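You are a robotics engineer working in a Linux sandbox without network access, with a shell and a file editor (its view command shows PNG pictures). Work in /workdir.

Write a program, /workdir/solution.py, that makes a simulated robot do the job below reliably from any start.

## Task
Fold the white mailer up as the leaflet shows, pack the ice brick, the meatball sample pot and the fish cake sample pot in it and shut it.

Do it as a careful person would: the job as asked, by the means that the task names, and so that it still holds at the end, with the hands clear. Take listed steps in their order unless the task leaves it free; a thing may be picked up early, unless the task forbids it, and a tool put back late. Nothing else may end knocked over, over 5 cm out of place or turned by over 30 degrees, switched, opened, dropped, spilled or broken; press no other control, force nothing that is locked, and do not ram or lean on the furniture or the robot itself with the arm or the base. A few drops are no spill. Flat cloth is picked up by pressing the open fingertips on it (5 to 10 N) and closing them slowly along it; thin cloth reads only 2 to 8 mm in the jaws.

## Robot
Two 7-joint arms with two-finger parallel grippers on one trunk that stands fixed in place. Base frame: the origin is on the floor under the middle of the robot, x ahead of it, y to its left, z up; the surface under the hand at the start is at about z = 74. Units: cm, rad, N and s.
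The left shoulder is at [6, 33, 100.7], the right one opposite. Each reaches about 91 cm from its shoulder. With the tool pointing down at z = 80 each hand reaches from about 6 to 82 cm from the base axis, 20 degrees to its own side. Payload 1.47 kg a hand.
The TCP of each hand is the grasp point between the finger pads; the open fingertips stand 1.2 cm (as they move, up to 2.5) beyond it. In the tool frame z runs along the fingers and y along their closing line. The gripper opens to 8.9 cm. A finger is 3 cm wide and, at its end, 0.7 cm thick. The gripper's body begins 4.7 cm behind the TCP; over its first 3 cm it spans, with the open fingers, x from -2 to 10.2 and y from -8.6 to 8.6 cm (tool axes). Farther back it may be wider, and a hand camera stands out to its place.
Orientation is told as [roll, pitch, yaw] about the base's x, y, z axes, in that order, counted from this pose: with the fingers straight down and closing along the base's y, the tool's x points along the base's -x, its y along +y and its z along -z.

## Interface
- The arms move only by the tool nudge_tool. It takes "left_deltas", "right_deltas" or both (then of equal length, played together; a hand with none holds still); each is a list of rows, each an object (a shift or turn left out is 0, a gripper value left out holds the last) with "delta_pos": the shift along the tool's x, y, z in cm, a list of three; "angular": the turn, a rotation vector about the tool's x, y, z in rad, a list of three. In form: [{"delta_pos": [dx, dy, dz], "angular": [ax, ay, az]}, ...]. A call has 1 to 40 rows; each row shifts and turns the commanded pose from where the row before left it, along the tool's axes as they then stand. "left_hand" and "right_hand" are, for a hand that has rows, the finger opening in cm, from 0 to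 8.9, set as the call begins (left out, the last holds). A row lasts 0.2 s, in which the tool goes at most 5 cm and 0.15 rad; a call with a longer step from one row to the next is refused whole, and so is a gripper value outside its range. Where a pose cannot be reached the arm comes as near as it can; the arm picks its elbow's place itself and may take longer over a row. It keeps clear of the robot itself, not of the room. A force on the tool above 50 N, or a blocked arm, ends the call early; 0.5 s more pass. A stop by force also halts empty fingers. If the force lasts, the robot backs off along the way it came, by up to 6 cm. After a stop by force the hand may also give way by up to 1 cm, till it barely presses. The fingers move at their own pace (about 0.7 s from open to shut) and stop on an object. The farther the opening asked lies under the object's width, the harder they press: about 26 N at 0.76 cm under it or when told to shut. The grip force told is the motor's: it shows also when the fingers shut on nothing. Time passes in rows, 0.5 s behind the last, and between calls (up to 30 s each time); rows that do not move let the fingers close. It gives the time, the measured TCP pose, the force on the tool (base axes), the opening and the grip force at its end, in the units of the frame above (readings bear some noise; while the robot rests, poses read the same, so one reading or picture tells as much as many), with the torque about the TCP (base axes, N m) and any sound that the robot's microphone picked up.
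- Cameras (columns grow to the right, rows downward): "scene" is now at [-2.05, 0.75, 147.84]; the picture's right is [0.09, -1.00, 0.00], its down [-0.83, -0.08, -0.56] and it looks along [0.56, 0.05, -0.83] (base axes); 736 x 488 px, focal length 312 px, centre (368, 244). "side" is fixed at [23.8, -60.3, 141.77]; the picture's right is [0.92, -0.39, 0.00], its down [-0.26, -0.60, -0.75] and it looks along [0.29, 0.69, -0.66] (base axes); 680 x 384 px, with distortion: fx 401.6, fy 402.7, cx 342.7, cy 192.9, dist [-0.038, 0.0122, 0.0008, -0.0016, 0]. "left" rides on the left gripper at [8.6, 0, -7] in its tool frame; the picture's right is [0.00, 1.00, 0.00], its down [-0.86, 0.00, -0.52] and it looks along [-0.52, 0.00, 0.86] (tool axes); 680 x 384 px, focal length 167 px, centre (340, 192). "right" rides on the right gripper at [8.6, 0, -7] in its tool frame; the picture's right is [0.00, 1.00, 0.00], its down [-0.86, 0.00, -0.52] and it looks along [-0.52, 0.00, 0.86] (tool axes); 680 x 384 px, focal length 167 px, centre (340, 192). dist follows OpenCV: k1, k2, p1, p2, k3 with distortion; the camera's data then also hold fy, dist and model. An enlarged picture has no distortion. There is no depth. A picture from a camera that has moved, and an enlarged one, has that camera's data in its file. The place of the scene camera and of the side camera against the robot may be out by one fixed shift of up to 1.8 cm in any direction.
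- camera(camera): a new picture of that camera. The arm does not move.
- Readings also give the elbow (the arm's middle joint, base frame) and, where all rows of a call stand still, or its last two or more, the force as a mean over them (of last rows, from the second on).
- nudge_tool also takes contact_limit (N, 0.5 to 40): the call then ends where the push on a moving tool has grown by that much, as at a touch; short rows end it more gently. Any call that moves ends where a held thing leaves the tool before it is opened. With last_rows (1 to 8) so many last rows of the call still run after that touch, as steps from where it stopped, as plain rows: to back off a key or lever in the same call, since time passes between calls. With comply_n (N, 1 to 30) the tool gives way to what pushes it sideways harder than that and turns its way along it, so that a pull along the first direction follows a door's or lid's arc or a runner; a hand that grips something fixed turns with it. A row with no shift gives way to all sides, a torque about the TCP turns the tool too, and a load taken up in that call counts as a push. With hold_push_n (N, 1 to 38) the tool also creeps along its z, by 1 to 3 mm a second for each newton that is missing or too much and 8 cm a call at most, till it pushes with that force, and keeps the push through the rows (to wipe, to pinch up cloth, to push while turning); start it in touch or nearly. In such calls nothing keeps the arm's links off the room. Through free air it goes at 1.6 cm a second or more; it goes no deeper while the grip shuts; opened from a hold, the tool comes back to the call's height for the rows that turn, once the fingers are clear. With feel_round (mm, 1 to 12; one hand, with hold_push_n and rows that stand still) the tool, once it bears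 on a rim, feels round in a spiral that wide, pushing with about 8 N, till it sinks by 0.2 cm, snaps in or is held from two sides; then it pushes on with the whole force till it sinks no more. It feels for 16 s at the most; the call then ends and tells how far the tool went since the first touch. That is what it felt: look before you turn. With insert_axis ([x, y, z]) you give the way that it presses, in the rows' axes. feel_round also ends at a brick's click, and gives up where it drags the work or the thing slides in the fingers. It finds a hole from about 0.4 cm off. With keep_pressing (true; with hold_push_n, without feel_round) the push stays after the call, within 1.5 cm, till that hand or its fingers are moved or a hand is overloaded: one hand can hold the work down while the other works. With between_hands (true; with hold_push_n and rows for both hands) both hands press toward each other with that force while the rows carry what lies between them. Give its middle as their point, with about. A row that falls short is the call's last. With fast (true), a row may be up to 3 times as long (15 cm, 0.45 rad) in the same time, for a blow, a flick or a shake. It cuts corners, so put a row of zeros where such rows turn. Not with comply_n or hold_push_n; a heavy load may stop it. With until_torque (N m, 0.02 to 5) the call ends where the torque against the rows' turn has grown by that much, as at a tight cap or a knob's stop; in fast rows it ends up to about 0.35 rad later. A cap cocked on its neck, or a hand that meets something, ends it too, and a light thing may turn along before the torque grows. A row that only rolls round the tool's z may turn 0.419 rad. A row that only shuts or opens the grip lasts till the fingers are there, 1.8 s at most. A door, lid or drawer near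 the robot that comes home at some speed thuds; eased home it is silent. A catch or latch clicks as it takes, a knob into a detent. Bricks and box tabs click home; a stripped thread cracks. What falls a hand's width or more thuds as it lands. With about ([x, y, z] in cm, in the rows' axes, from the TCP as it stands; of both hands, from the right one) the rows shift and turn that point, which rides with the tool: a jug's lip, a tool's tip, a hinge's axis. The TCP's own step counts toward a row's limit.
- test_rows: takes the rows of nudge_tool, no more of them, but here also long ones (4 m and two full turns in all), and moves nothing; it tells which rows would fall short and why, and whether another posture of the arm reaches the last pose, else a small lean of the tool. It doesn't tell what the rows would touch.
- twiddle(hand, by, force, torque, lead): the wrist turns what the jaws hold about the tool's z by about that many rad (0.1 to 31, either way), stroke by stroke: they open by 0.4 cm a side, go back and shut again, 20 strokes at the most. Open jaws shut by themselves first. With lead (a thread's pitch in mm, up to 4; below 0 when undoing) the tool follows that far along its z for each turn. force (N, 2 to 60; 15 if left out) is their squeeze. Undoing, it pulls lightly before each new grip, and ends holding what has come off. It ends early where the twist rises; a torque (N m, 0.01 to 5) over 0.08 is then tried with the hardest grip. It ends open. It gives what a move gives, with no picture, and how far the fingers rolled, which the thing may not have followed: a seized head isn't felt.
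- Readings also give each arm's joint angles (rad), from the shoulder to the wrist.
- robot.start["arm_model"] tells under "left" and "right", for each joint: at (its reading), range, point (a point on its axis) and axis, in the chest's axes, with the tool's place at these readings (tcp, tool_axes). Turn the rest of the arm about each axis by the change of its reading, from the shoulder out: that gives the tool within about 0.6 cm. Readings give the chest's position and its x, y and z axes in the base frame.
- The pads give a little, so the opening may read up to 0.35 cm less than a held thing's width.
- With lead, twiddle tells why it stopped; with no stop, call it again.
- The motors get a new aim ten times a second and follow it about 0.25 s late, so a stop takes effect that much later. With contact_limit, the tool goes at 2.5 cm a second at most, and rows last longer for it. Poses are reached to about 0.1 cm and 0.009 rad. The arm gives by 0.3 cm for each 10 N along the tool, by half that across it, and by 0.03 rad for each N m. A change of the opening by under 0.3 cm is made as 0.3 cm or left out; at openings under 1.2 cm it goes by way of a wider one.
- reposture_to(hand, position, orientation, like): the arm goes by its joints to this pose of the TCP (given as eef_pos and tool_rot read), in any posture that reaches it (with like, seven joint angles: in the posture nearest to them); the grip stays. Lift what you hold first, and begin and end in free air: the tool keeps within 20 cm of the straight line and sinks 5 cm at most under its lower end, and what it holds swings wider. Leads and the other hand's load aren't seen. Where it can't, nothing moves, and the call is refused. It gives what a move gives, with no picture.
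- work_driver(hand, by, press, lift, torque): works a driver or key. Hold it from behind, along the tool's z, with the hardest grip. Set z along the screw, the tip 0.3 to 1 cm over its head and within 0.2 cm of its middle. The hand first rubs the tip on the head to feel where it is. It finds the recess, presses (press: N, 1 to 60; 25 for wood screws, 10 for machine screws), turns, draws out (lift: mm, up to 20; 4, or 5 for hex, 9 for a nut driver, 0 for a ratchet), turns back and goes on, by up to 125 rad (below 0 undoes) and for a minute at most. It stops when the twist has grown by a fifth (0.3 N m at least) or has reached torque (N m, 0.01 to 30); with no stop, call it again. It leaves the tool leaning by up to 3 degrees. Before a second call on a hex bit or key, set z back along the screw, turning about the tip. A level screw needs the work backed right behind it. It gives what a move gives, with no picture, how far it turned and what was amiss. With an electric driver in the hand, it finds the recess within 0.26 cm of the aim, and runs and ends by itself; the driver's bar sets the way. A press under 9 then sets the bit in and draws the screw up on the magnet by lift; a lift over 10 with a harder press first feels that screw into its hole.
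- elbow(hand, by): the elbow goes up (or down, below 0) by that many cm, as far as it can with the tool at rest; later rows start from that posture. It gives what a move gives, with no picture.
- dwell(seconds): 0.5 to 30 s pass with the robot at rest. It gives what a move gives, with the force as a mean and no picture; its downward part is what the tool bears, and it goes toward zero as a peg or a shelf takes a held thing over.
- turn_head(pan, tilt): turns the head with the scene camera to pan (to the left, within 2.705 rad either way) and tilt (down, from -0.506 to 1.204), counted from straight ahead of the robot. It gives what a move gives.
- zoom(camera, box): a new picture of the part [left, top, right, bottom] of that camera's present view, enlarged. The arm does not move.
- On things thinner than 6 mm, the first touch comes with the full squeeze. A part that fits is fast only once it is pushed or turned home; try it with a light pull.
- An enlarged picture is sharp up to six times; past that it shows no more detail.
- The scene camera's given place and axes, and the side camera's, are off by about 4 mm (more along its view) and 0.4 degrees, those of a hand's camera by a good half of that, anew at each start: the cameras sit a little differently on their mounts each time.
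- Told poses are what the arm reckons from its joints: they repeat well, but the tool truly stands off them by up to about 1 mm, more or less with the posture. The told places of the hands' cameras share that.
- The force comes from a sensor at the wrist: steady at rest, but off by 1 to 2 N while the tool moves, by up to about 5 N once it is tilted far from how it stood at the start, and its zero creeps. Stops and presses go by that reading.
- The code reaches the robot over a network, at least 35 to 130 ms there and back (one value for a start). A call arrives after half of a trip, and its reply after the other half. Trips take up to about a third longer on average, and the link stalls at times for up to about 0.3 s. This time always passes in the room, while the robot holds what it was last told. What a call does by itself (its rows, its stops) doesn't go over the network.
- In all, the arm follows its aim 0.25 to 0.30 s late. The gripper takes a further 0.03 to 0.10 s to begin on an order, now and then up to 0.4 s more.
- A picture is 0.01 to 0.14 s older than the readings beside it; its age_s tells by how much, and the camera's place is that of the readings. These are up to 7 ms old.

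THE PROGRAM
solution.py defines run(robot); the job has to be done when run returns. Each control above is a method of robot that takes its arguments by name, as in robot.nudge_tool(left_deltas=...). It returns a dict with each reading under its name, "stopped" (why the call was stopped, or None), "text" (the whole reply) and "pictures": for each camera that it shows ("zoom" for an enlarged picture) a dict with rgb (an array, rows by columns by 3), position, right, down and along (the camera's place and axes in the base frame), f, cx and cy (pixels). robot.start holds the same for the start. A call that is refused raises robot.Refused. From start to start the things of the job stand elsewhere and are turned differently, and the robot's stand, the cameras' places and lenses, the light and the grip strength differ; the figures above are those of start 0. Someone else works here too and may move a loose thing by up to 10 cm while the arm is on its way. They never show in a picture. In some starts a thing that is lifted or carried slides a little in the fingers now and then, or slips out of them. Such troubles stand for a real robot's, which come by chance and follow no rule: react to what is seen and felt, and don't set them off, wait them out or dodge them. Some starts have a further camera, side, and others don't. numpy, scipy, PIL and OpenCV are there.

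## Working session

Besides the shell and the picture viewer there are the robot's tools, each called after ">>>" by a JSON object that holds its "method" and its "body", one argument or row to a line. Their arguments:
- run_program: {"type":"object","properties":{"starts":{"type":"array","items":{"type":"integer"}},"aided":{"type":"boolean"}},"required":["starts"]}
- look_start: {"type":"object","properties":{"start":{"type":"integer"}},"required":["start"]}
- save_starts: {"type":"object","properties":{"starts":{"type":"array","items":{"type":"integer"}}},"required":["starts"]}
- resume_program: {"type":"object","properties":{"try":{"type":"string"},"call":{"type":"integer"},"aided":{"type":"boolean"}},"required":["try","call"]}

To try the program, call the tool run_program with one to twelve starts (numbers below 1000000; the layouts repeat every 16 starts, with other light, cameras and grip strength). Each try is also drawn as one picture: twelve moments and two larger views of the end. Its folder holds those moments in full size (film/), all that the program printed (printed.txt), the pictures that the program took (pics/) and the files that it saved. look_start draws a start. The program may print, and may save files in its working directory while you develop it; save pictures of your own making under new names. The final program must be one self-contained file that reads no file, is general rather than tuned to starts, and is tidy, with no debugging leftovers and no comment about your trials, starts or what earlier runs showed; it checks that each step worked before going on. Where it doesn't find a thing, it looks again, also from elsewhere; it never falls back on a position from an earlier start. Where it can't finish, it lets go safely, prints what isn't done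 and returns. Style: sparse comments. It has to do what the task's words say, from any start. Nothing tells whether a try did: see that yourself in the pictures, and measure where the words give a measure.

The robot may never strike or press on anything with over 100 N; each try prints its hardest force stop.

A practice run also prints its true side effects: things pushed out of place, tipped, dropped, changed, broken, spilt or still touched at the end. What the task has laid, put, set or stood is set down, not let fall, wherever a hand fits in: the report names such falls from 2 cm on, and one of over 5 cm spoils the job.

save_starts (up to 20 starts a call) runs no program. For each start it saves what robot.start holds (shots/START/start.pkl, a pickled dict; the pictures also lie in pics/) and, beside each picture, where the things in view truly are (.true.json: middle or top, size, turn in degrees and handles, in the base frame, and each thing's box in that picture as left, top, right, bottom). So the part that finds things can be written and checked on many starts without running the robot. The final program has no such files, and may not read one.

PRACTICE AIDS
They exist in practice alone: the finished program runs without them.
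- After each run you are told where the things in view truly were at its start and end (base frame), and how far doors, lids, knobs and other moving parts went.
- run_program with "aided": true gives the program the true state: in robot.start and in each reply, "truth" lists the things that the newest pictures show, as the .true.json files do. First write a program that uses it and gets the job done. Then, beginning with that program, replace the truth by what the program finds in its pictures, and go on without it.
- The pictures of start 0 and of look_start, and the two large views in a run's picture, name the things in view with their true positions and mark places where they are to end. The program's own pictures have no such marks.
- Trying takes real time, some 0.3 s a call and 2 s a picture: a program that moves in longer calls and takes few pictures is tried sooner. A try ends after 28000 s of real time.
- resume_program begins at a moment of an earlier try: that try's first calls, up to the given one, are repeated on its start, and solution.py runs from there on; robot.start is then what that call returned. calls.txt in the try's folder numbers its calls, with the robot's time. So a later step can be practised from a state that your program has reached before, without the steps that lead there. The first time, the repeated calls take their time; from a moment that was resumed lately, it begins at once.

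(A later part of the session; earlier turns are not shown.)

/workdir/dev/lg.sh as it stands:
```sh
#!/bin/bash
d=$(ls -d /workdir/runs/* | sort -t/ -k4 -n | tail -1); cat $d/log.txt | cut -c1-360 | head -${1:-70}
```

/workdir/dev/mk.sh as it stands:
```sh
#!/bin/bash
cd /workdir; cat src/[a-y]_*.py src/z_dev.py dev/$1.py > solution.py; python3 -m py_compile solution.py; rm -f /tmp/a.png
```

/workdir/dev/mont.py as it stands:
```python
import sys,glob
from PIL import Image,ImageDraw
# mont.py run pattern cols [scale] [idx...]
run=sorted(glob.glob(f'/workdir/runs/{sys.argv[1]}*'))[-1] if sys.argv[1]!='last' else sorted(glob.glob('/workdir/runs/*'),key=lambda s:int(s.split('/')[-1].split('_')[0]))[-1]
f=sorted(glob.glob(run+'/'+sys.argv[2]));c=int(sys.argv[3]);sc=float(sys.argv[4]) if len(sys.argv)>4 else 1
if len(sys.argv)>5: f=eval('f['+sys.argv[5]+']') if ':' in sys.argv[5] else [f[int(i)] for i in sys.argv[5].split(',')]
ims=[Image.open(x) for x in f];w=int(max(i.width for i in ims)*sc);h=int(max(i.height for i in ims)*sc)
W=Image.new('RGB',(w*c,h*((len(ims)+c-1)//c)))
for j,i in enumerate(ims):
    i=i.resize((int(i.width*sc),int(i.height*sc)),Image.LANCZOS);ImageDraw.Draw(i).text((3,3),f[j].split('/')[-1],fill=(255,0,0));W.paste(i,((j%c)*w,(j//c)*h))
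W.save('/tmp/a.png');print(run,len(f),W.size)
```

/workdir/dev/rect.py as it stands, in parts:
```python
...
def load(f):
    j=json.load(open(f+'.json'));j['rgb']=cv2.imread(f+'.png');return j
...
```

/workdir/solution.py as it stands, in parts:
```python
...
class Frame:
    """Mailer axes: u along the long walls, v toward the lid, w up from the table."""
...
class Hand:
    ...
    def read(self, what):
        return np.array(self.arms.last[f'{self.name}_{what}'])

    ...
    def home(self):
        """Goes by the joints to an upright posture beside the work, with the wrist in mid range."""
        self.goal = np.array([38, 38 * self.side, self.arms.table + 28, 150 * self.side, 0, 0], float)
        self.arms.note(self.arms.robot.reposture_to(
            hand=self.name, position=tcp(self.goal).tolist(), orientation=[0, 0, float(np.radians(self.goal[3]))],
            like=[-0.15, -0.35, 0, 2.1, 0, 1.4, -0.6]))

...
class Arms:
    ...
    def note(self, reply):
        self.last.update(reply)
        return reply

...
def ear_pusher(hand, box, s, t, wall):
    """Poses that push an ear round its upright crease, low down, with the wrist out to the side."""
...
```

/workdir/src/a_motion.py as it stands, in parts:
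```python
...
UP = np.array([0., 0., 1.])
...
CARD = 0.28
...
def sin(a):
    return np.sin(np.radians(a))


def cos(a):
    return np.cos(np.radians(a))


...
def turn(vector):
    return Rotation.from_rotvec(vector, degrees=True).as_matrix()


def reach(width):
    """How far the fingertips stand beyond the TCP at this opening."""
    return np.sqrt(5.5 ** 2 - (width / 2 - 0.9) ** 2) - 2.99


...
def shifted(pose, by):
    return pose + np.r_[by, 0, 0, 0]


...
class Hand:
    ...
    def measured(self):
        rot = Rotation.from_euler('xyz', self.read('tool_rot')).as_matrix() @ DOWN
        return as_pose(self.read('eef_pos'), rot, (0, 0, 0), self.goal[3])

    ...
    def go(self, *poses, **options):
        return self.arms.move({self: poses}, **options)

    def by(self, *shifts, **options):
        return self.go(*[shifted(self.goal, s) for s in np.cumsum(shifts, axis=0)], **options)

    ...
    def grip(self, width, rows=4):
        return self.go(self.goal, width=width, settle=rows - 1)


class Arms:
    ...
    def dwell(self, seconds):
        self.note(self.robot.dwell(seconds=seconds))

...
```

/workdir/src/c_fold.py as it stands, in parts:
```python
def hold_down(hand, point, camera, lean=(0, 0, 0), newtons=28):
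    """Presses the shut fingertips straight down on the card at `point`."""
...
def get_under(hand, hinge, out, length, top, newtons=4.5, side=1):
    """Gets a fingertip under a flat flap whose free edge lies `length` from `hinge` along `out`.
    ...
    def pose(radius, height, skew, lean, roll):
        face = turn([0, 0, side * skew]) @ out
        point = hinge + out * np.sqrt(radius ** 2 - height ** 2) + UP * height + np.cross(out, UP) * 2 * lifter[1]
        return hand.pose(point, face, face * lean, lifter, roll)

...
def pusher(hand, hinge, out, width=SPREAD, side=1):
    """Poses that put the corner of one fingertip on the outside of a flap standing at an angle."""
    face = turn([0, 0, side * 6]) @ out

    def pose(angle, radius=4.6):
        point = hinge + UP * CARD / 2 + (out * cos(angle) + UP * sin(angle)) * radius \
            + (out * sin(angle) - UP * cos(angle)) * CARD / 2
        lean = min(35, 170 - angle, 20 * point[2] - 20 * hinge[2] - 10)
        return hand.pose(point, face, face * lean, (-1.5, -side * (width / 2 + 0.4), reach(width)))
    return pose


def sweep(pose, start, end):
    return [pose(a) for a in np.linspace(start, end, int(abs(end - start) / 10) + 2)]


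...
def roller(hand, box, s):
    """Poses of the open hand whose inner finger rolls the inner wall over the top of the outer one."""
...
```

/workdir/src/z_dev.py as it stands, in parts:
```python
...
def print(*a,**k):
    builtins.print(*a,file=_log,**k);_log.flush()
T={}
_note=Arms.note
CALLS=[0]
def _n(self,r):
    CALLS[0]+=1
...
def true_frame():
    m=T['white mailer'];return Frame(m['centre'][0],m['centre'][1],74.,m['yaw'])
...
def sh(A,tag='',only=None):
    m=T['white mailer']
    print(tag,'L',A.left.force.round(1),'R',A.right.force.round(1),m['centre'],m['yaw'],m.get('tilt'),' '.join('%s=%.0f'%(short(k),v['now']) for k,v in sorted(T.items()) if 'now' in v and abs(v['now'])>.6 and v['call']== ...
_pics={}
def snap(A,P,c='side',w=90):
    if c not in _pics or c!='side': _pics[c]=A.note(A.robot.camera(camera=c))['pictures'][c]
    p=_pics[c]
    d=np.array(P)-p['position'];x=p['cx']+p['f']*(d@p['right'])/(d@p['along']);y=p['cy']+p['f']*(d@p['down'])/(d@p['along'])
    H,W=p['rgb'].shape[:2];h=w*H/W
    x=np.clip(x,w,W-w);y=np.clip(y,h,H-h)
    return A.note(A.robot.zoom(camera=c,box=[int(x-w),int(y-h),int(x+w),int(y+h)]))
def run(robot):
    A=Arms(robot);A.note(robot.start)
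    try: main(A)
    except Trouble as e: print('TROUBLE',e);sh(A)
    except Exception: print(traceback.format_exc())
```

```bash
cd /workdir && dev/lg.sh 50; python3 dev/mont.py last 'pics/*zoom.png' 3 0.65
```

```text
pinch L [0.2 0.6 0.2] R [0.4 0.  0.3] [44.1, 3.9, 74.2] -2.0 0 BW=72 FW=81 LBE=-1 LFE=-1 RBE=-1 RFE=-1
turned L [0.1 0.4 0.1] R [ 0.1 -0.3  0.5] [44.1, -0.2, 74.2] 90.0 0 BW=72 FW=81 LBE=-1 LFE=-1 RBE=-1 RFE=-1
off L [-0.1  0.4  0.3] R [-0.4  0.1 -0.3] [44.1, -0.2, 74.1] 90.0 0 BW=72 FW=81 LFE=-1 RBE=-1 RFE=-1
hold L [0.  0.2 0.2] R [-1.6  0.7 27. ] [44.1, -0.2, 74.1] 90.0 0 BW=72 FW=81 LBE=-1 LFE=-1 RFE=-1
85 L [0.  1.7 0.6] R [-1.7  0.5 26.9] [44.1, -0.2, 74.1] 90.0 0 BW=78 FW=81 LBE=-1 LFE=-1 RBE=85 RFE=-1
140 L [ 0.9  1.  -0.2] R [-1.7  0.7 26.7] [44.1, -0.2, 74.1] 90.0 0 BW=74 FW=81 LBE=-1 LFE=-1 RBE=145 RFE=-1
rel L [-0.2  0.4  0.3] R [-1.8  0.5 27. ] [44.1, -0.2, 74.1] 90.0 0 BW=74 FW=81 LBE=-1 LFE=-1 RBE=85 RFE=-1
85 L [0.4 1.3 0.4] R [-1.7  0.7 26.9] [44.1, -0.2, 74.1] 90.0 0 BW=74 FW=81 LBE=-1 LFE=-1 RBE=85 RFE=86
140 L [-0.5  1.3  0.2] R [-1.6  0.7 26.8] [44.1, -0.2, 74.1] 90.0 0 BW=74 FW=77 LBE=-1 LFE=-1 RBE=85 RFE=138
rel L [-0.3  0.3  0. ] R [-1.3  0.5 26.7] [44.2, -0.2, 74.1] 90.0 0 BW=74 FW=77 LBE=-1 LFE=-1 RBE=85 RFE=81
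/workdir/runs/030_start12 3 (1326, 249)
```

View /tmp/a.png

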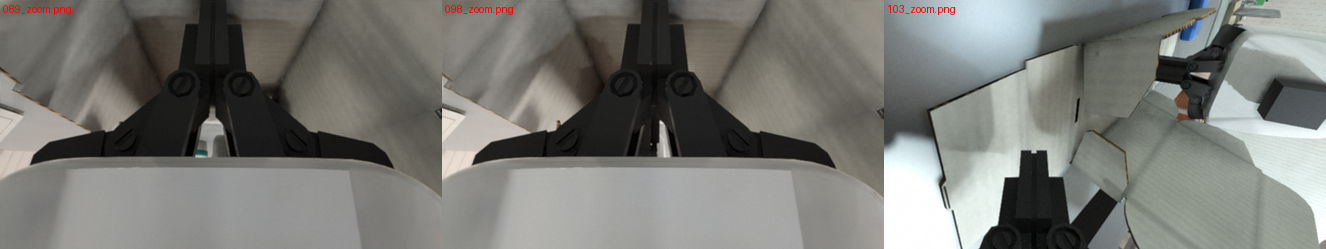

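```bash
cd /workdir && tail -2 runs/030_start12/calls.txt; cat > dev/f2.py <<'E'
def main(A):
    L,R=A.left,A.right
    B=true_frame();u,v=B.u,B.v
    s=1;P,H=L,R
    H.by(UP*1.5);hold_down(H,B(-s*5.5,-.3,CARD),-u*s,-u*s*15);sh(A,'hold')
    P.go(P.pose(B(s*23,0,8),u*s))
    get_under(P,B(s*9.33,0,0),u*s,11.17,3.5)
    arc=pusher(P,B(s*9.33,0,0),u*s)
    P.go(arc(18,9.8),arc(35,9.8),arc(55,9.6),arc(70,7),arc(80),step=.9);sh(A,'80')
    P.go(arc(92),step=.7,settle=2);sh(A,'92')
    P.go(arc(98),step=.7,settle=2);sh(A,'98');snap(A,B(s*9,0,3),'scene',100)
    A.dwell(8)
    P.go(*sweep(arc,98,60),arc(45,11),step=1.2);sh(A,'rel')
    P.by(u*s*4+UP*2)
    r=roller(P,B,s)
    P.go(P.pose(B(s*23,0,12),-v));sh(A,'turned')
    def far(a,rad=9.3): return P.pose(B(s*(9.33+rad*cos(a)+.55+2.5),-.3,rad*sin(a)),-v,at=(0,0,reach(5)))
    P.go(shifted(far(50),u*s*3),far(50),far(70),r(0,5),step=1);sh(A,'r0')
    for a,w in ((30,5),(60,5),(90,5),(110,5),(125,4.4),(140,3.6),(155,2.7),(168,1.9),(180,1.3),(180,.6)):
        P.go(r(a,w),step=.7);P.grip(w,2);sh(A,f'r{a}')
        if a in(90,140,180):snap(A,B(s*9,0,3),'left',150)
    P.grip(4);sh(A,'open');P.by(UP*10);sh(A,'free');snap(A,B(s*9,0,3),'left',100)
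E
dev/mk.sh f2
```

```text
78 186.5 s camera
79 186.6 s zoom
```

>>> {"method": "resume_program", "body": {
  "try": "030_start12",
  "call": 79,
  "aided": true
}}

```text
start 12: the program ran to its end; ended at 190 s after 3 calls; force stops 1, the hardest at 57 N; side effects: sample box is still touched; picture: runs/031_start12/film.png
truly, at the start (base frame, cm): white mailer middle [44.2, 3.7, 74.1], turned -1.0 degrees; ice brick middle [48.2, -25.8, 75.0], turned -89.0 degrees; white mailer inside top [44.2, 4.1, 74.3], turned -1.0 degrees; meatball sample pot middle [48.3, 36.9, 75.1], turned -32.0 degrees; fish cake sample pot middle [33.8, 36.5, 75.1], turned 129.0 degrees; white mailer front wall middle [44.1, -4.1, 74.1], turned to 0.0 degrees (shut 90.0, open 0.0); white mailer right front ear middle [55.3, -4.1, 74.1], turned to -0.0 degrees (shut 90.0, open 0.0); white mailer left front ear middle [32.8, -3.8, 74.1], turned to -0.0 degrees (shut 90.0, open 0.0); white mailer right outer wall middle [56.2, 3.5, 74.1], turned to -0.0 degrees (shut 90.0, open 0.0); white mailer tuck flap middle [44.4, 26.4, 74.1], turned to -0.0 degrees (shut 90.0, open 0.0); white mailer right wall top middle [59.1, 3.5, 74.1], turned to -0.0 degrees (shut 90.0, open 0.0); white mailer left outer wall middle [32.2, 3.8, 74.1], turned to -0.0 degrees (shut 90.0, open 0.0); white mailer right lid wing middle [54.5, 19.1, 74.1], turned to 0.0 degrees (shut 90.0, open 0.0); white mailer back wall middle [44.2, 11.5, 74.1], turned to -0.0 degrees (shut 90.0, open 0.0); white mailer right inner wall middle [62.0, 3.5, 74.1], turned to -0.0 degrees (shut 90.0, open 0.0); white mailer left wall top middle [29.2, 3.9, 74.1], turned to -0.0 degrees (shut 90.0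, open 0.0)
truly, at the end (base frame, cm): white mailer middle [43.9, -0.4, 74.1], turned 89.0 degrees; ice brick middle [48.2, -25.8, 75.0], turned -89.0 degrees; white mailer inside top [43.5, -0.4, 74.3], turned 89.0 degrees; meatball sample pot middle [48.3, 36.9, 75.1], turned -32.0 degrees; fish cake sample pot middle [33.8, 36.5, 75.1], turned 129.0 degrees; white mailer right inner wall middle [44.1, 17.5, 74.2], turned to -0.0 degrees (shut 90.0, open 0.0); white mailer right wall top middle [44.1, 14.6, 74.2], turned to -0.0 degrees (shut 90.0, open 0.0); white mailer left outer wall middle [43.7, -12.4, 74.2], turned to 0.4 degrees (shut 90.0, open 0.0); white mailer left front ear middle [49.5, -11.7, 76.6], turned to -1.2 degrees (shut 90.0, open 0.0); white mailer left back ear middle [37.9, -11.5, 76.6], turned to -0.9 degrees (shut 90.0, open 0.0); white mailer front wall middle [49.6, -0.5, 76.7], turned to 76.9 degrees (shut 90.0, open 0.0); white mailer right outer wall middle [44.0, 11.6, 74.2], turned to 0.1 degrees (shut 90.0, open 0.0); white mailer back wall middle [38.0, -0.3, 76.7], turned to 74.3 degrees (shut 90.0, open 0.0); white mailer left wall top middle [43.7, -15.4, 74.2], turned to -0.0 degrees (shut 90.0, open 0.0); white mailer right front ear middle [47.6, 8.9, 77.1], turned to 81.0 degrees (shut 90.0, open 0.0); white mailer right back ear middle [40.3, 8.8, 77.2], turned to 85.2 degrees (shut 90.0, open 0.0)
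truly, parts that move: white mailer front wall turns from 90 (shut) to 0 (open) degrees: 0 at the start, 0 to 81.2 on the way, 76.9 at the end; white mailer right front ear turns from 90 (shut) to 0 (open) degrees: -0 at the start, -1.2 to 137.8 on the way, 81 at the end; white mailer left front ear turns from 90 (shut) to 0 (open) degrees: -0 at the start, -1.2 to -0 on the way, -1.2 at the end; white mailer right outer wall turns from 90 (shut) to 0 (open) degrees: -0 at the start, -0 to 0.3 on the way, 0.1 at the end; white mailer tuck flap turns from 90 (shut) to 0 (open) degrees: -0 at the start, -0 to 0.4 on the way, 0.4 at the end; white mailer right wall top turns from 90 (shut) to 0 (open) degrees: -0 at the start, -0 to -0 on the way, -0 at the end; white mailer left outer wall turns from 90 (shut) to 0 (open) degrees: -0 at the start, -0 to 0.4 on the way, 0.4 at the end; white mailer right lid wing turns from 90 (shut) to 0 (open) degrees: 0 at the start, 0 to 0 on the way, -0 at the end
```

```bash
cd /workdir && dev/lg.sh 50; python3 dev/mont.py last 'pics/*zoom.png' 3 0.65
```

```text
TROUBLE a move ended early: stopped in row 5 (right hand): the force on the tool passed its limit at 57 N (the readings are from after the stop); the commanded pose is now the measured one
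 L [0.  0.1 0.1] R [-0.6 -0.9  2.8] [43.9, -0.4, 74.1] 89.0 0 BW=74 FW=77 LBE=-1 LFE=-1 RBE=85 RFE=81
/workdir/runs/031_start12 1 (1326, 249)
```

View /tmp/a.png

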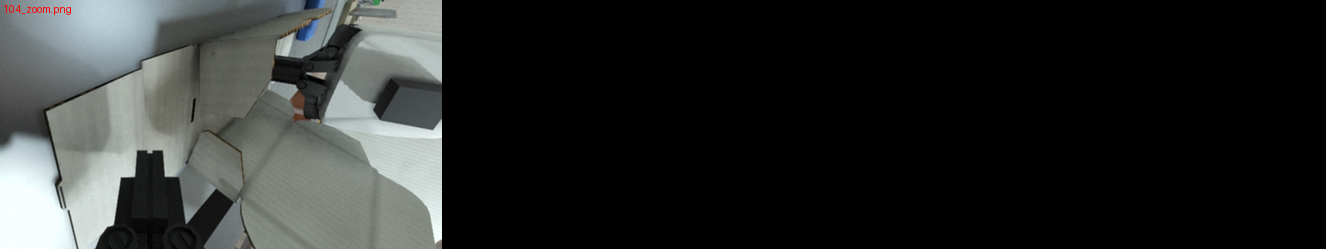

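```bash
cd /workdir && python3 - <<'E'
s=open('src/z_dev.py').read()
s=s.replace("CALLS=[0]\n","CALLS=[BASE-1]\nSTATES={}\n")
s=s.replace("""def run(robot):
    A=Arms(robot);A.note(robot.start)
    try: main(A)
""","""def keep(A):
    STATES[CALLS[0]]=pickle.dumps(([(h.goal,getattr(h,'rest',None)) for h in A.hands],T,{k:v for k,v in vars(A).items() if k not in('robot','last','left','right','hands')}))
class Spy:
    def __init__(s,r): s.r=r;s.A=None
    def __getattr__(s,k):
        f=getattr(s.r,k)
        if k in('start','Refused'): return f
        def g(**kw):
            keep(s.A);return f(**kw)
        return g
def run(robot):
    spy=Spy(robot);A=spy.A=Arms(spy)
    if STATE:
        hs,t,extra=pickle.loads(STATE);T.update(t);vars(A).update(extra)
        for h,(g,r) in zip(A.hands,hs): h.goal=g;h.rest=r
    A.note(robot.start)
    try: main(A)
""")
s+="""    keep(A);pickle.dump(STATES,open('state.pkl','wb'))
"""
s=s.replace("print(tag,'L'","print(CALLS[0],tag,'L'")
open('src/z_dev.py','w').write(s)
E
cat > dev/mk.sh <<'E'
#!/bin/bash
# mk.sh main [try call]
cd /workdir
( cat src/[a-y]_*.py; python3 - "$2" "$3" <<'P'
import sys,glob,pickle
st=None;n=int(sys.argv[2] or 0)
if sys.argv[1]:
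    f=glob.glob(f'/workdir/runs/{sys.argv[1]}*/state.pkl')
    if f: st=pickle.load(open(f[0],'rb')).get(n)
    if st is None: print('no state',file=sys.stderr)
print(f'\nBASE={n}\nSTATE={st!r}')
P
cat src/z_dev.py dev/$1.py ) > solution.py; python3 -m py_compile solution.py; rm -f /tmp/a.png
E
cat > dev/f2.py <<'E'
def main(A):
    L,R=A.left,A.right
    P,H=R,L
    B=true_frame();u,v=B.u,B.v
    H.by(v*-2+UP*6);H.home()
    a=T['front wall']['now']
    def grasp(B,up=0): return P.pose(B(0,-5.15-2*cos(a),2+up),B.u,-B.v*(90-a))
    P.go(grasp(B,6),width=5);P.go(grasp(B),step=2);P.grip(0);sh(A,'pinch')
    C=Frame(44,3,74,90)
    P.go(*[grasp(Frame(*(B.origin+(C.origin-B.origin)*k),B.yaw+(90-B.yaw)*k)) for k in np.linspace(0,1,10)],step=1.5);sh(A,'turned')
    P.grip(4);P.by(UP*8);P.home();sh(A,'off')
    B=true_frame();u,v=B.u,B.v
    s=1;P,H=L,R
    H.go(H.pose(B(-s*5.5,-1,12),-u*s,-u*s*15),width=0)
    hold_down(H,B(-s*5.5,-.3,CARD),-u*s,-u*s*15);sh(A,'hold')
    P.go(P.pose(B(s*20,0,14),-v,u*s*50),width=0)
    for t,name in ((1,'back wall'),(-1,'front wall')):
        e=ear_pusher(P,B,s,t,T[name]['now'])
        P.go(shifted(e(0,1.5),u*s*4+UP*2),e(0,1.5),step=3)
        P.go(*sweep(e,0,85),*sweep(e,95,138),step=.9);sh(A,'140')
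        A.dwell(8)
        P.go(*sweep(e,138,95),shifted(e(95),u*s*3),shifted(e(95),u*s*8+UP*2),step=1.2);sh(A,'rel')
    P.go(P.pose(B(s*23,0,8),u*s))
    get_under(P,B(s*9.33,0,0),u*s,11.17,3.5)
    arc=pusher(P,B(s*9.33,0,0),u*s)
    P.go(arc(18,9.8),arc(35,9.8),arc(55,9.6),arc(70,7),arc(80),step=.9);sh(A,'80')
    P.go(arc(92),step=.7,settle=2);sh(A,'92')
    P.go(arc(98),step=.7,settle=2);sh(A,'98');snap(A,B(s*9,0,3),'scene',100)
    A.dwell(8)
    P.go(*sweep(arc,98,60),arc(45,11),step=1.2);sh(A,'rel')
    P.by(u*s*4+UP*2)
    r=roller(P,B,s)
    P.go(P.pose(B(s*23,0,12),-v));sh(A,'turned')
    def far(a,rad=9.3): return P.pose(B(s*(9.33+rad*cos(a)+.55+2.5),-.3,rad*sin(a)),-v,at=(0,0,reach(5)))
    P.go(shifted(far(50),u*s*3),far(50),far(70),r(0,5),step=1);sh(A,'r0')
    for a,w in ((30,5),(60,5),(90,5),(110,5),(125,4.4),(140,3.6),(155,2.7),(168,1.9),(180,1.3),(180,.6)):
        P.go(r(a,w),step=.7);P.grip(w,2);sh(A,f'r{a}')
        if a in(90,140,180):snap(A,B(s*9,0,3),'left',150)
    P.grip(4);sh(A,'open');P.by(UP*10);sh(A,'free');snap(A,B(s*9,0,3),'left',100)
E
dev/mk.sh f2 028 50
```

```text
no state
```

>>> {"method": "resume_program", "body": {
  "try": "028_start12",
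  "call": 50,
  "aided": true
}}

```text
start 12: the program ran to its end; ended at 262 s after 75 calls; force stops 0; side effects: sample box is still touched; picture: runs/032_start12/film.png
truly, at the start (base frame, cm): white mailer middle [44.2, 3.7, 74.1], turned -1.0 degrees; ice brick middle [48.2, -25.8, 75.0], turned -89.0 degrees; white mailer inside top [44.2, 4.1, 74.3], turned -1.0 degrees; meatball sample pot middle [48.3, 36.9, 75.1], turned -32.0 degrees; fish cake sample pot middle [33.8, 36.5, 75.1], turned 129.0 degrees; white mailer front wall middle [44.1, -4.1, 74.1], turned to 0.0 degrees (shut 90.0, open 0.0); white mailer right front ear middle [55.3, -4.1, 74.1], turned to -0.0 degrees (shut 90.0, open 0.0); white mailer left front ear middle [32.8, -3.8, 74.1], turned to -0.0 degrees (shut 90.0, open 0.0); white mailer right outer wall middle [56.2, 3.5, 74.1], turned to -0.0 degrees (shut 90.0, open 0.0); white mailer tuck flap middle [44.4, 26.4, 74.1], turned to -0.0 degrees (shut 90.0, open 0.0); white mailer right wall top middle [59.1, 3.5, 74.1], turned to -0.0 degrees (shut 90.0, open 0.0); white mailer left outer wall middle [32.2, 3.8, 74.1], turned to -0.0 degrees (shut 90.0, open 0.0); white mailer right lid wing middle [54.5, 19.1, 74.1], turned to 0.0 degrees (shut 90.0, open 0.0); white mailer back wall middle [44.2, 11.5, 74.1], turned to -0.0 degrees (shut 90.0, open 0.0); white mailer right inner wall middle [62.0, 3.5, 74.1], turned to -0.0 degrees (shut 90.0, open 0.0); white mailer left wall top middle [29.2, 3.9, 74.1], turned to -0.0 degrees (shut 90.0, open 0.0)
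truly, at the end (base frame, cm): white mailer middle [44.1, 2.9, 74.1], turned 90.0 degrees; ice brick middle [48.2, -25.8, 75.0], turned -89.0 degrees; white mailer inside top [43.7, 2.9, 74.3], turned 90.0 degrees; meatball sample pot middle [48.3, 36.9, 75.1], turned -32.0 degrees; fish cake sample pot middle [33.8, 36.5, 75.1], turned 129.0 degrees; white mailer left outer wall middle [44.1, -9.1, 74.2], turned to 0.2 degrees (shut 90.0, open 0.0); white mailer left front ear middle [49.9, -8.4, 76.6], turned to -1.1 degrees (shut 90.0, open 0.0); white mailer left back ear middle [38.3, -8.3, 76.6], turned to -0.9 degrees (shut 90.0, open 0.0); white mailer front wall middle [49.9, 2.8, 76.7], turned to 75.9 degrees (shut 90.0, open 0.0); white mailer back wall middle [38.3, 2.9, 76.7], turned to 75.1 degrees (shut 90.0, open 0.0); white mailer right lid wing middle [36.4, 13.0, 84.2], turned to -0.0 degrees (shut 90.0, open 0.0); white mailer left wall top middle [44.1, -12.1, 74.2], turned to -0.0 degrees (shut 90.0, open 0.0); white mailer left lid wing middle [36.3, -7.2, 84.2], turned to -0.0 degrees (shut 90.0, open 0.0); white mailer right front ear middle [47.8, 12.2, 77.1], turned to 80.3 degrees (shut 90.0, open 0.0); white mailer right back ear middle [40.5, 12.1, 77.1], turned to 83.6 degrees (shut 90.0, open 0.0); white mailer left inner wall middle [44.1, -15.0, 74.2], turned to -0.0 degrees (shut 90.0, open 0.0)
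truly, parts that move: white mailer front wall turns from 90 (shut) to 0 (open) degrees: 0 at the start, 0 to 81.2 on the way, 75.9 at the end; white mailer right front ear turns from 90 (shut) to 0 (open) degrees: -0 at the start, -1.2 to 136.2 on the way, 80.3 at the end; white mailer left front ear turns from 90 (shut) to 0 (open) degrees: -0 at the start, -1.2 to -0 on the way, -1.1 at the end; white mailer right outer wall turns from 90 (shut) to 0 (open) degrees: -0 at the start, -0 to 0.3 on the way, -0 at the end; white mailer tuck flap turns from 90 (shut) to 0 (open) degrees: -0 at the start, -0 to 0.4 on the way, 0.4 at the end; white mailer right wall top turns from 90 (shut) to 0 (open) degrees: -0 at the start, -0 to 0.1 on the way, 0.1 at the end; white mailer left outer wall turns from 90 (shut) to 0 (open) degrees: -0 at the start, -0 to 0.2 on the way, 0.2 at the end; white mailer right lid wing turns from 90 (shut) to 0 (open) degrees: 0 at the start, 0 to 0 on the way, -0 at the end
```

```bash
cd /workdir && dev/lg.sh 50; python3 dev/mont.py last 'pics/*zoom.png' 3 0.65
```

```text
55 pinch L [-0.2  0.4  0.1] R [-0.4  0.1  0.6] [44.1, 3.9, 74.2] -2.0 0 BW=72 FW=81 LBE=-1 LFE=-1 RBE=-1 RFE=-1
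56 turned L [0.  0.3 0.3] R [0.  0.4 0.6] [44.2, 2.9, 74.2] 90.0 0 BW=72 FW=81 LBE=-1 LFE=-1 RBE=-1 RFE=-1
59 off L [0.2 0.3 0.4] R [ 0.   0.1 -0.3] [44.1, 2.9, 74.1] 90.0 0 RBE=-1 RFE=-1
64 hold L [-0.2  0.9  0.2] R [ 0.4  0.  25.9] [44.2, 2.9, 74.1] 90.0 0 BW=72 FW=81 LBE=-1 LFE=-1 RFE=-1
67 140 L [0.2 1.3 0. ] R [ 0.1  0.  25.9] [44.2, 2.9, 74.1] 90.0 0 BW=76 FW=81 LBE=-1 LFE=-1 RBE=142 RFE=-1
69 rel L [-0.2  0.2  0.2] R [ 0.3 -0.1 26.1] [44.1, 2.9, 74.1] 90.0 0 BW=75 FW=81 LBE=-1 LFE=-1 RBE=84 RFE=-1
71 140 L [-0.6  1.3  0.4] R [ 0.4  0.  25.5] [44.1, 2.9, 74.1] 90.0 0 BW=75 FW=76 LBE=-1 LFE=-1 RBE=84 RFE=136
73 rel L [-0.4  0.3  0.5] R [ 0.3 -0.4 26.4] [44.1, 2.9, 74.1] 90.0 0 BW=75 FW=76 LBE=-1 LFE=-1 RBE=84 RFE=80
82 edge [ 0.   -0.46  0.12] [-0.05  0.25 -0.04] L [-0.1  4.6  0.3] R [ 0.1 -0.3 26. ] [44.1, 2.9, 74.1] 90.0 0 BW=75 FW=76 LBE=-1 LFE=-1
83 walk L [-0.3  0.8  0.3] R [-0.2 -0.4 26.4] [44.2, 2.9, 74.1] 90.0 0 BW=75 FW=76 LBE=-1 LFE=-1 RFE=80
84 80 L [-0.1  0.1  0.5] R [ 0.3  0.  25.4] [44.2, 2.9, 74.1] 90.0 0 BW=75 FW=76 LBE=-1 LFE=-1 RBE=84 RFE=80
85 92 L [-0.1  0.5  0.6] R [ 0.  -0.2 26.3] [44.2, 2.9, 74.1] 90.0 0 BW=75 FW=76 LBE=-1 LFE=-1 RBE=84 RFE=80
86 98 L [-0.1  0.3  0.2] R [ 0.  -0.2 26. ] [44.2, 2.9, 74.1] 90.0 0 BW=75 FW=76 LBE=-1 LFE=-1 RBE=84 RFE=80
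90 rel L [-0.4  0.2  0.4] R [ 0.  -0.4 26.3] [44.1, 2.9, 74.1] 90.0 0 BW=75 FW=76 LBE=-1 LFE=-1
92 turned L [-0.2  0.5  0.5] R [ 0.3  0.  25.5] [44.1, 2.9, 74.1] 90.0 0 BW=75 FW=76 LBE=-1 LFE=-1
93 r0 L [-0.5  0.3  0. ] R [ 0.1 -0.3 26.2] [44.1, 2.9, 74.1] 90.0 0 BW=75 FW=76 LBE=-1 LFE=-1 RBE=84 RFE=80
95 r30 L [-0.6  0.6  0.1] R [ 0.1 -0.2 26.3] [44.1, 2.9, 74.1] 90.0 0 BW=75 FW=76 LBE=-1 LFE=-1 RBE=84 RFE=80
97 r60 L [0.  0.1 0.7] R [ 0.2 -0.4 26.2] [44.1, 2.9, 74.1] 90.0 0 BW=75 FW=76 LBE=-1 LFE=-1 RBE=84 RFE=80
99 r90 L [-0.2  0.1  0.1] R [ 0.  -0.1 26.3] [44.1, 2.9, 74.1] 90.0 0 BW=75 FW=76 LBE=-1 LFE=-1 RBE=84 RFE=80
103 r110 L [0.1 0.2 0.3] R [ 0.2 -0.1 26.3] [44.1, 2.9, 74.1] 90.0 0 BW=75 FW=76 LBE=-1 LFE=-1 RBE=84 RFE=80
105 r125 L [0.1 0.4 0.3] R [-0.1 -0.3 26.3] [44.1, 2.9, 74.1] 90.0 0 BW=75 FW=76 LBE=-1 LFE=-1 RBE=84 RFE=80
107 r140 L [0.2 0.3 0.4] R [ 0.1 -0.3 26.2] [44.1, 2.9, 74.1] 90.0 0 BW=75 FW=76 LBE=-1 LFE=-1 RBE=84 RFE=80
111 r155 L [0.  0.2 0.1] R [ 0.  -0.2 26.2] [44.1, 2.9, 74.1] 90.0 0 BW=75 FW=76 LBE=-1 LFE=-1 RBE=84 RFE=82
113 r168 L [-0.2  0.5  0.2] R [ 0.  -0.4 26.3] [44.1, 2.9, 74.1] 90.0 0 BW=75 FW=76 LBE=-1 LFE=-1 RBE=84 RFE=82
115 r180 L [-0.1  0.4  0.3] R [-0.1 -0.4 26.2] [44.1, 2.9, 74.1] 90.0 0 BW=75 FW=76 LBE=-1 LFE=-1 RBE=84 RFE=81
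119 r180 L [-0.2  0.2  0. ] R [ 0.  -0.5 26.2] [44.1, 2.9, 74.1] 90.0 0 BW=75 FW=76 LBE=-1 LFE=-1 RBE=89 RFE=89
122 open L [-0.1  0.1  0. ] R [-0.1 -0.3 26. ] [44.1, 2.9, 74.1] 90.0 0 BW=75 FW=76 LBE=-1 LFE=-1 RBE=84 RFE=80
123 free L [-0.4  0.7 -0.1] R [-0.4 -0.3 25.8] [44.1, 2.9, 74.1] 90.0 0 BW=75 FW=76 LBE=-1 LFE=-1 RBE=84 RFE=80
/workdir/runs/032_start12 6 (1434, 634)
```

View /tmp/a.png

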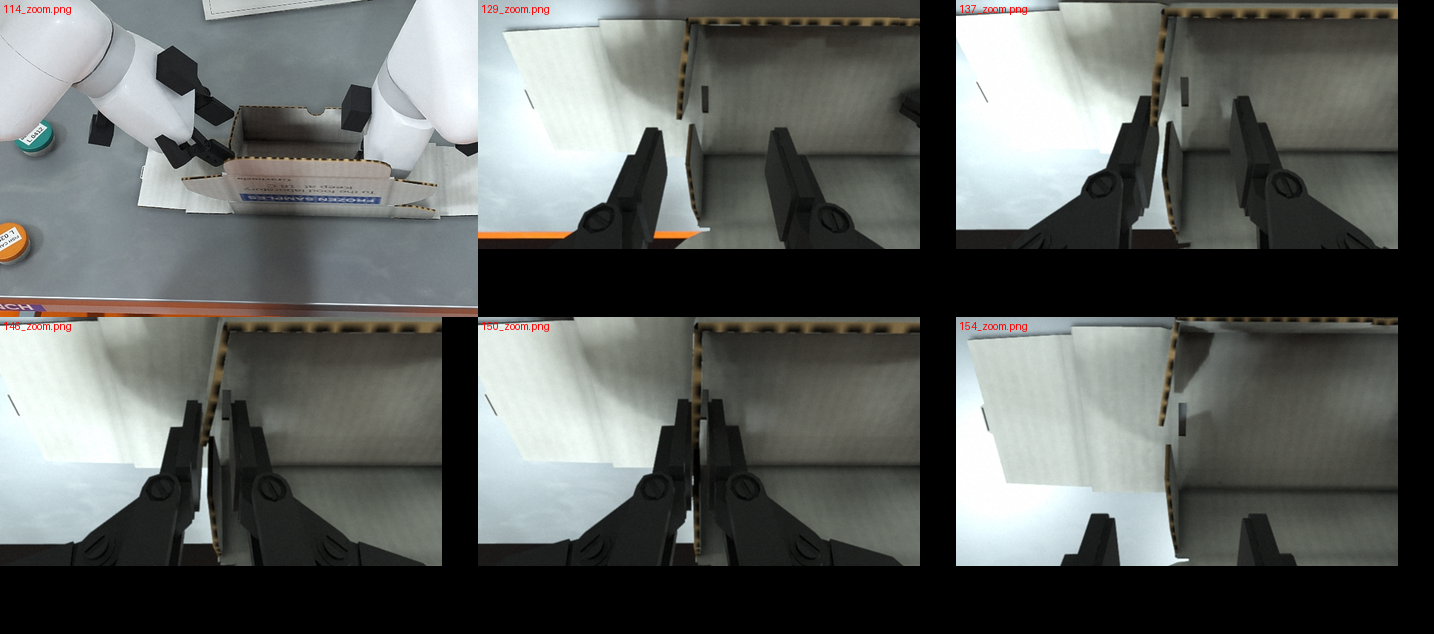

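```bash
cd /workdir && python3 - <<'E'
s=open('src/c_fold.py').read()
s=s.replace("np.cross(out, UP) * 2 * lifter[1]","np.cross(out, UP) * lifter[1]")
s=s.replace("""    face = turn([0, 0, side * 6]) @ out

""","""    face = turn([0, 0, side * 6]) @ out
    finger = -side * (width / 2 + 0.4)

""")
s=s.replace("""            + (out * sin(angle) - UP * cos(angle)) * CARD / 2
""","""            + (out * sin(angle) - UP * cos(angle)) * CARD / 2 + np.cross(out, UP) * finger
""").replace("(-1.5, -side * (width / 2 + 0.4), reach(width))","(-1.5, finger, reach(width))")
open('src/c_fold.py','w').write(s)
s=open('dev/f2.py').read()
i=s.index("    P,H=R,L");j=s.index("    P.go(P.pose(B(s*23,0,8)")
s=s[:i]+"    B=true_frame();u,v=B.u,B.v\n    s=1;P,H=L,R\n"+s[j:]
s=s.replace("if a in(90,140,180)","if a in(90,140) or w<1")
open('dev/f2.py','w').write(s)
E
dev/mk.sh f2 032 73
cat > dev/q.sh <<'E'
#!/bin/bash
/workdir/dev/lg.sh ${1:-60} | sed -e 's/ [LR][BF]E=-1//g' -e 's/, 74\.[12]\]/]/' -e 's/  */ /g'; [ -n "$2" ] && python3 /workdir/dev/mont.py last 'pics/*zoom.png' $2 ${3:-0.65}
true
E
chmod +x dev/q.sh
```

```text
(no output)
```

>>> {"method": "resume_program", "body": {
  "try": "032_start12",
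  "call": 73,
  "aided": true
}}

```text
start 12: the program ran to its end; ended at 262 s after 50 calls; force stops 0; side effects: sample box is still touched; picture: runs/033_start12/film.png
truly, at the start (base frame, cm): white mailer middle [44.2, 3.7, 74.1], turned -1.0 degrees; ice brick middle [48.2, -25.8, 75.0], turned -89.0 degrees; white mailer inside top [44.2, 4.1, 74.3], turned -1.0 degrees; meatball sample pot middle [48.3, 36.9, 75.1], turned -32.0 degrees; fish cake sample pot middle [33.8, 36.5, 75.1], turned 129.0 degrees; white mailer front wall middle [44.1, -4.1, 74.1], turned to 0.0 degrees (shut 90.0, open 0.0); white mailer right front ear middle [55.3, -4.1, 74.1], turned to -0.0 degrees (shut 90.0, open 0.0); white mailer left front ear middle [32.8, -3.8, 74.1], turned to -0.0 degrees (shut 90.0, open 0.0); white mailer right outer wall middle [56.2, 3.5, 74.1], turned to -0.0 degrees (shut 90.0, open 0.0); white mailer tuck flap middle [44.4, 26.4, 74.1], turned to -0.0 degrees (shut 90.0, open 0.0); white mailer right wall top middle [59.1, 3.5, 74.1], turned to -0.0 degrees (shut 90.0, open 0.0); white mailer left outer wall middle [32.2, 3.8, 74.1], turned to -0.0 degrees (shut 90.0, open 0.0); white mailer right lid wing middle [54.5, 19.1, 74.1], turned to 0.0 degrees (shut 90.0, open 0.0); white mailer back wall middle [44.2, 11.5, 74.1], turned to -0.0 degrees (shut 90.0, open 0.0); white mailer right inner wall middle [62.0, 3.5, 74.1], turned to -0.0 degrees (shut 90.0, open 0.0); white mailer left wall top middle [29.2, 3.9, 74.1], turned to -0.0 degrees (shut 90.0, open 0.0)
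truly, at the end (base frame, cm): white mailer middle [44.1, 2.8, 74.1], turned 90.0 degrees; ice brick middle [48.2, -25.8, 75.0], turned -89.0 degrees; white mailer inside top [43.7, 2.9, 74.3], turned 90.0 degrees; meatball sample pot middle [48.3, 36.9, 75.1], turned -32.0 degrees; fish cake sample pot middle [33.8, 36.5, 75.1], turned 129.0 degrees; white mailer left outer wall middle [44.1, -9.2, 74.2], turned to 0.2 degrees (shut 90.0, open 0.0); white mailer left front ear middle [49.9, -8.4, 76.6], turned to -1.1 degrees (shut 90.0, open 0.0); white mailer left back ear middle [38.3, -8.3, 76.6], turned to -0.9 degrees (shut 90.0, open 0.0); white mailer front wall middle [49.9, 2.8, 76.7], turned to 75.9 degrees (shut 90.0, open 0.0); white mailer back wall middle [38.3, 2.9, 76.7], turned to 75.1 degrees (shut 90.0, open 0.0); white mailer right lid wing middle [36.4, 13.0, 84.2], turned to -0.0 degrees (shut 90.0, open 0.0); white mailer left wall top middle [44.1, -12.1, 74.2], turned to -0.0 degrees (shut 90.0, open 0.0); white mailer left lid wing middle [36.3, -7.2, 84.2], turned to -0.0 degrees (shut 90.0, open 0.0); white mailer right front ear middle [47.8, 12.2, 77.1], turned to 80.3 degrees (shut 90.0, open 0.0); white mailer right back ear middle [40.5, 12.1, 77.1], turned to 83.6 degrees (shut 90.0, open 0.0); white mailer left inner wall middle [44.1, -15.0, 74.2], turned to -0.0 degrees (shut 90.0, open 0.0)
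truly, parts that move: white mailer front wall turns from 90 (shut) to 0 (open) degrees: 0 at the start, 0 to 81.2 on the way, 75.9 at the end; white mailer right front ear turns from 90 (shut) to 0 (open) degrees: -0 at the start, -1.2 to 136.2 on the way, 80.3 at the end; white mailer left front ear turns from 90 (shut) to 0 (open) degrees: -0 at the start, -1.2 to -0 on the way, -1.1 at the end; white mailer right outer wall turns from 90 (shut) to 0 (open) degrees: -0 at the start, -0 to 0.3 on the way, 0.3 at the end; white mailer tuck flap turns from 90 (shut) to 0 (open) degrees: -0 at the start, -0 to 0.4 on the way, 0.4 at the end; white mailer right wall top turns from 90 (shut) to 0 (open) degrees: -0 at the start, -0 to 0.2 on the way, 0.2 at the end; white mailer left outer wall turns from 90 (shut) to 0 (open) degrees: -0 at the start, -0 to 0.2 on the way, 0.2 at the end; white mailer right lid wing turns from 90 (shut) to 0 (open) degrees: 0 at the start, 0 to 0 on the way, -0 at the end
```

```bash
cd /workdir && dev/q.sh 50 3
```

```text
82 edge [ 0. -0.38 0.12] [-0.04 0.23 -0.04] L [0.5 3.9 0.4] R [ 0.1 -0.3 26.2] [44.1, 2.9] 90.0 0 BW=75 FW=76
83 walk L [-0.2 -0.1 0.4] R [ 0.1 -0.5 25.7] [44.1, 2.8] 90.0 0 BW=75 FW=76
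84 80 L [-0.1 0.4 0.3] R [ 0.3 -0.2 25.9] [44.1, 2.8] 90.0 0 BW=75 FW=76 RBE=84 RFE=80
85 92 L [0. 0.5 0.3] R [ 0. -0.4 26.1] [44.1, 2.8] 90.0 0 BW=75 FW=76 RBE=86 RFE=80
86 98 L [-0.6 1. 0. ] R [ 0.2 -0.5 26.2] [44.1, 2.8] 90.0 0 BW=75 FW=76 RBE=94 RFE=84
90 rel L [-0.6 0.5 0.4] R [-0.1 -0.5 27. ] [44.1, 2.8] 90.0 0 BW=75 FW=76
92 turned L [0. 0.6 0.2] R [ 0.1 -0.2 25.9] [44.1, 2.8] 90.0 0 BW=75 FW=76
93 r0 L [-0.1 0.4 0.4] R [ 0. -0.4 26.1] [44.1, 2.8] 90.0 0 BW=75 FW=76 RBE=84 RFE=80
95 r30 L [-0.4 0.6 0.1] R [ 0.1 -0.3 26.5] [44.1, 2.8] 90.0 0 BW=75 FW=76 RBE=84 RFE=80
97 r60 L [0. 0.3 0.2] R [-0.1 -0.3 26.2] [44.1, 2.8] 90.0 0 BW=75 FW=76 RBE=84 RFE=80
99 r90 L [-0.3 0.2 0.2] R [ 0.1 -0.4 26.1] [44.1, 2.8] 90.0 0 BW=75 FW=76 RBE=84 RFE=80
103 r110 L [-0.2 0.4 0. ] R [ 0.1 -0.4 26.3] [44.1, 2.8] 90.0 0 BW=75 FW=76 RBE=84 RFE=80
105 r125 L [0. 0. 0.2] R [-0.1 -0.3 26.3] [44.1, 2.8] 90.0 0 BW=75 FW=76 RBE=84 RFE=80
107 r140 L [-0.1 0.5 0.2] R [-0.2 -0.3 26.4] [44.1, 2.8] 90.0 0 BW=75 FW=76 RBE=84 RFE=80
111 r155 L [-0.1 0.2 -0.2] R [-0.1 -0.5 26.2] [44.1, 2.8] 90.0 0 BW=75 FW=76 RBE=84 RFE=82
113 r168 L [-0.1 0.3 0.4] R [ 0. -0.4 26.4] [44.1, 2.8] 90.0 0 BW=75 FW=76 RBE=84 RFE=82
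115 r180 L [ 0.1 0.4 -0.1] R [-0.2 -0.4 26. ] [44.1, 2.8] 90.0 0 BW=75 FW=76 RBE=84 RFE=81
117 r180 L [0.1 0.7 0.5] R [ 0. -0.3 26.2] [44.1, 2.8] 90.0 0 BW=75 FW=76 RBE=89 RFE=89
120 open L [-0.1 0.3 0.5] R [ 0.1 -0.4 26.2] [44.1, 2.8] 90.0 0 BW=75 FW=76 RBE=84 RFE=80
121 free L [-0.6 0.6 0.2] R [ 0.1 -0.5 25.4] [44.1, 2.8] 90.0 0 BW=75 FW=76 RBE=84 RFE=80
/workdir/runs/033_start12 5 (1434, 634)
```

View /tmp/a.png

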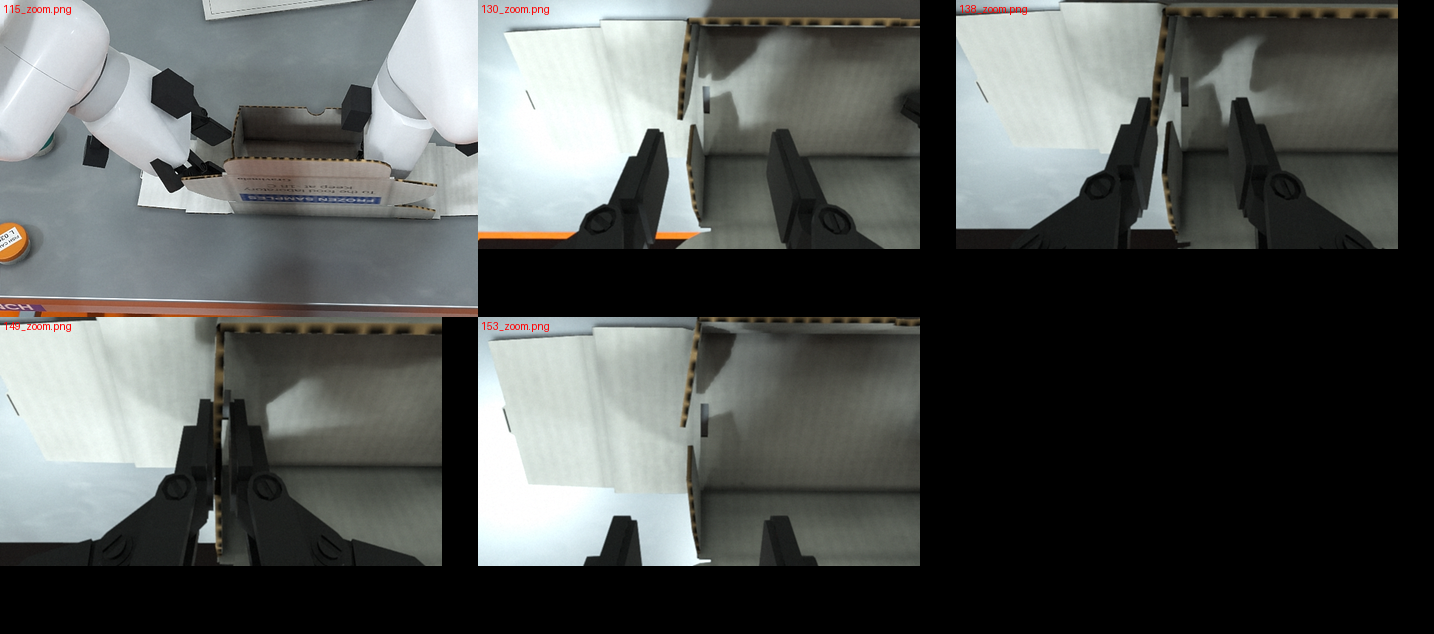

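```bash
cd /workdir && cat > dev/f3.py <<'E'
def main(A):
    L,R=A.left,A.right
    B=true_frame();u,v=B.u,B.v
    s=1;P,H=L,R
    P.go(P.pose(B(s*23,0,8),u*s),width=5)
    hinge=B(9.33,0,0);out=u;length=11.17
    lifter=(-1.5,2.9,reach(5))
    def pose(r,h,skew):
        face=turn([0,0,skew])@out
        return P.pose(hinge+out*np.sqrt(r*r-h*h)+UP*h+np.cross(out,UP)*2.9,face,at=lifter)
    P.go(pose(length+.8,.6,-4),step=2,settle=2);zero=P.force
    for skew,h0,d in ((-4,0,.2),(-4,0,.35),(-4,0,.6),(-4,.1,.35),(-1.5,0,.35),(-10,0,.35),(-4,-.1,.5)):
        P.go(pose(length+.8,.6,skew),pose(length+.5,h0,skew),pose(length-d,h0,skew),step=.4,settle=2)
        print(skew,h0,d,'meas',(P.measured()-pose(length,0,skew))[:3],'F',(P.force-zero).round(1),end=' | ')
        for h in (.3,.8,2):
            P.go(pose(length-d,h,skew),step=.4,settle=1);print((P.force-zero).round(1)[1:],[T['right '+k]['now'] for k in('outer wall','wall top','inner wall')],end=' ')
        print();P.go(pose(length+1,1.5,skew))
E
dev/mk.sh f3 032 73
```

```text
(no output)
```

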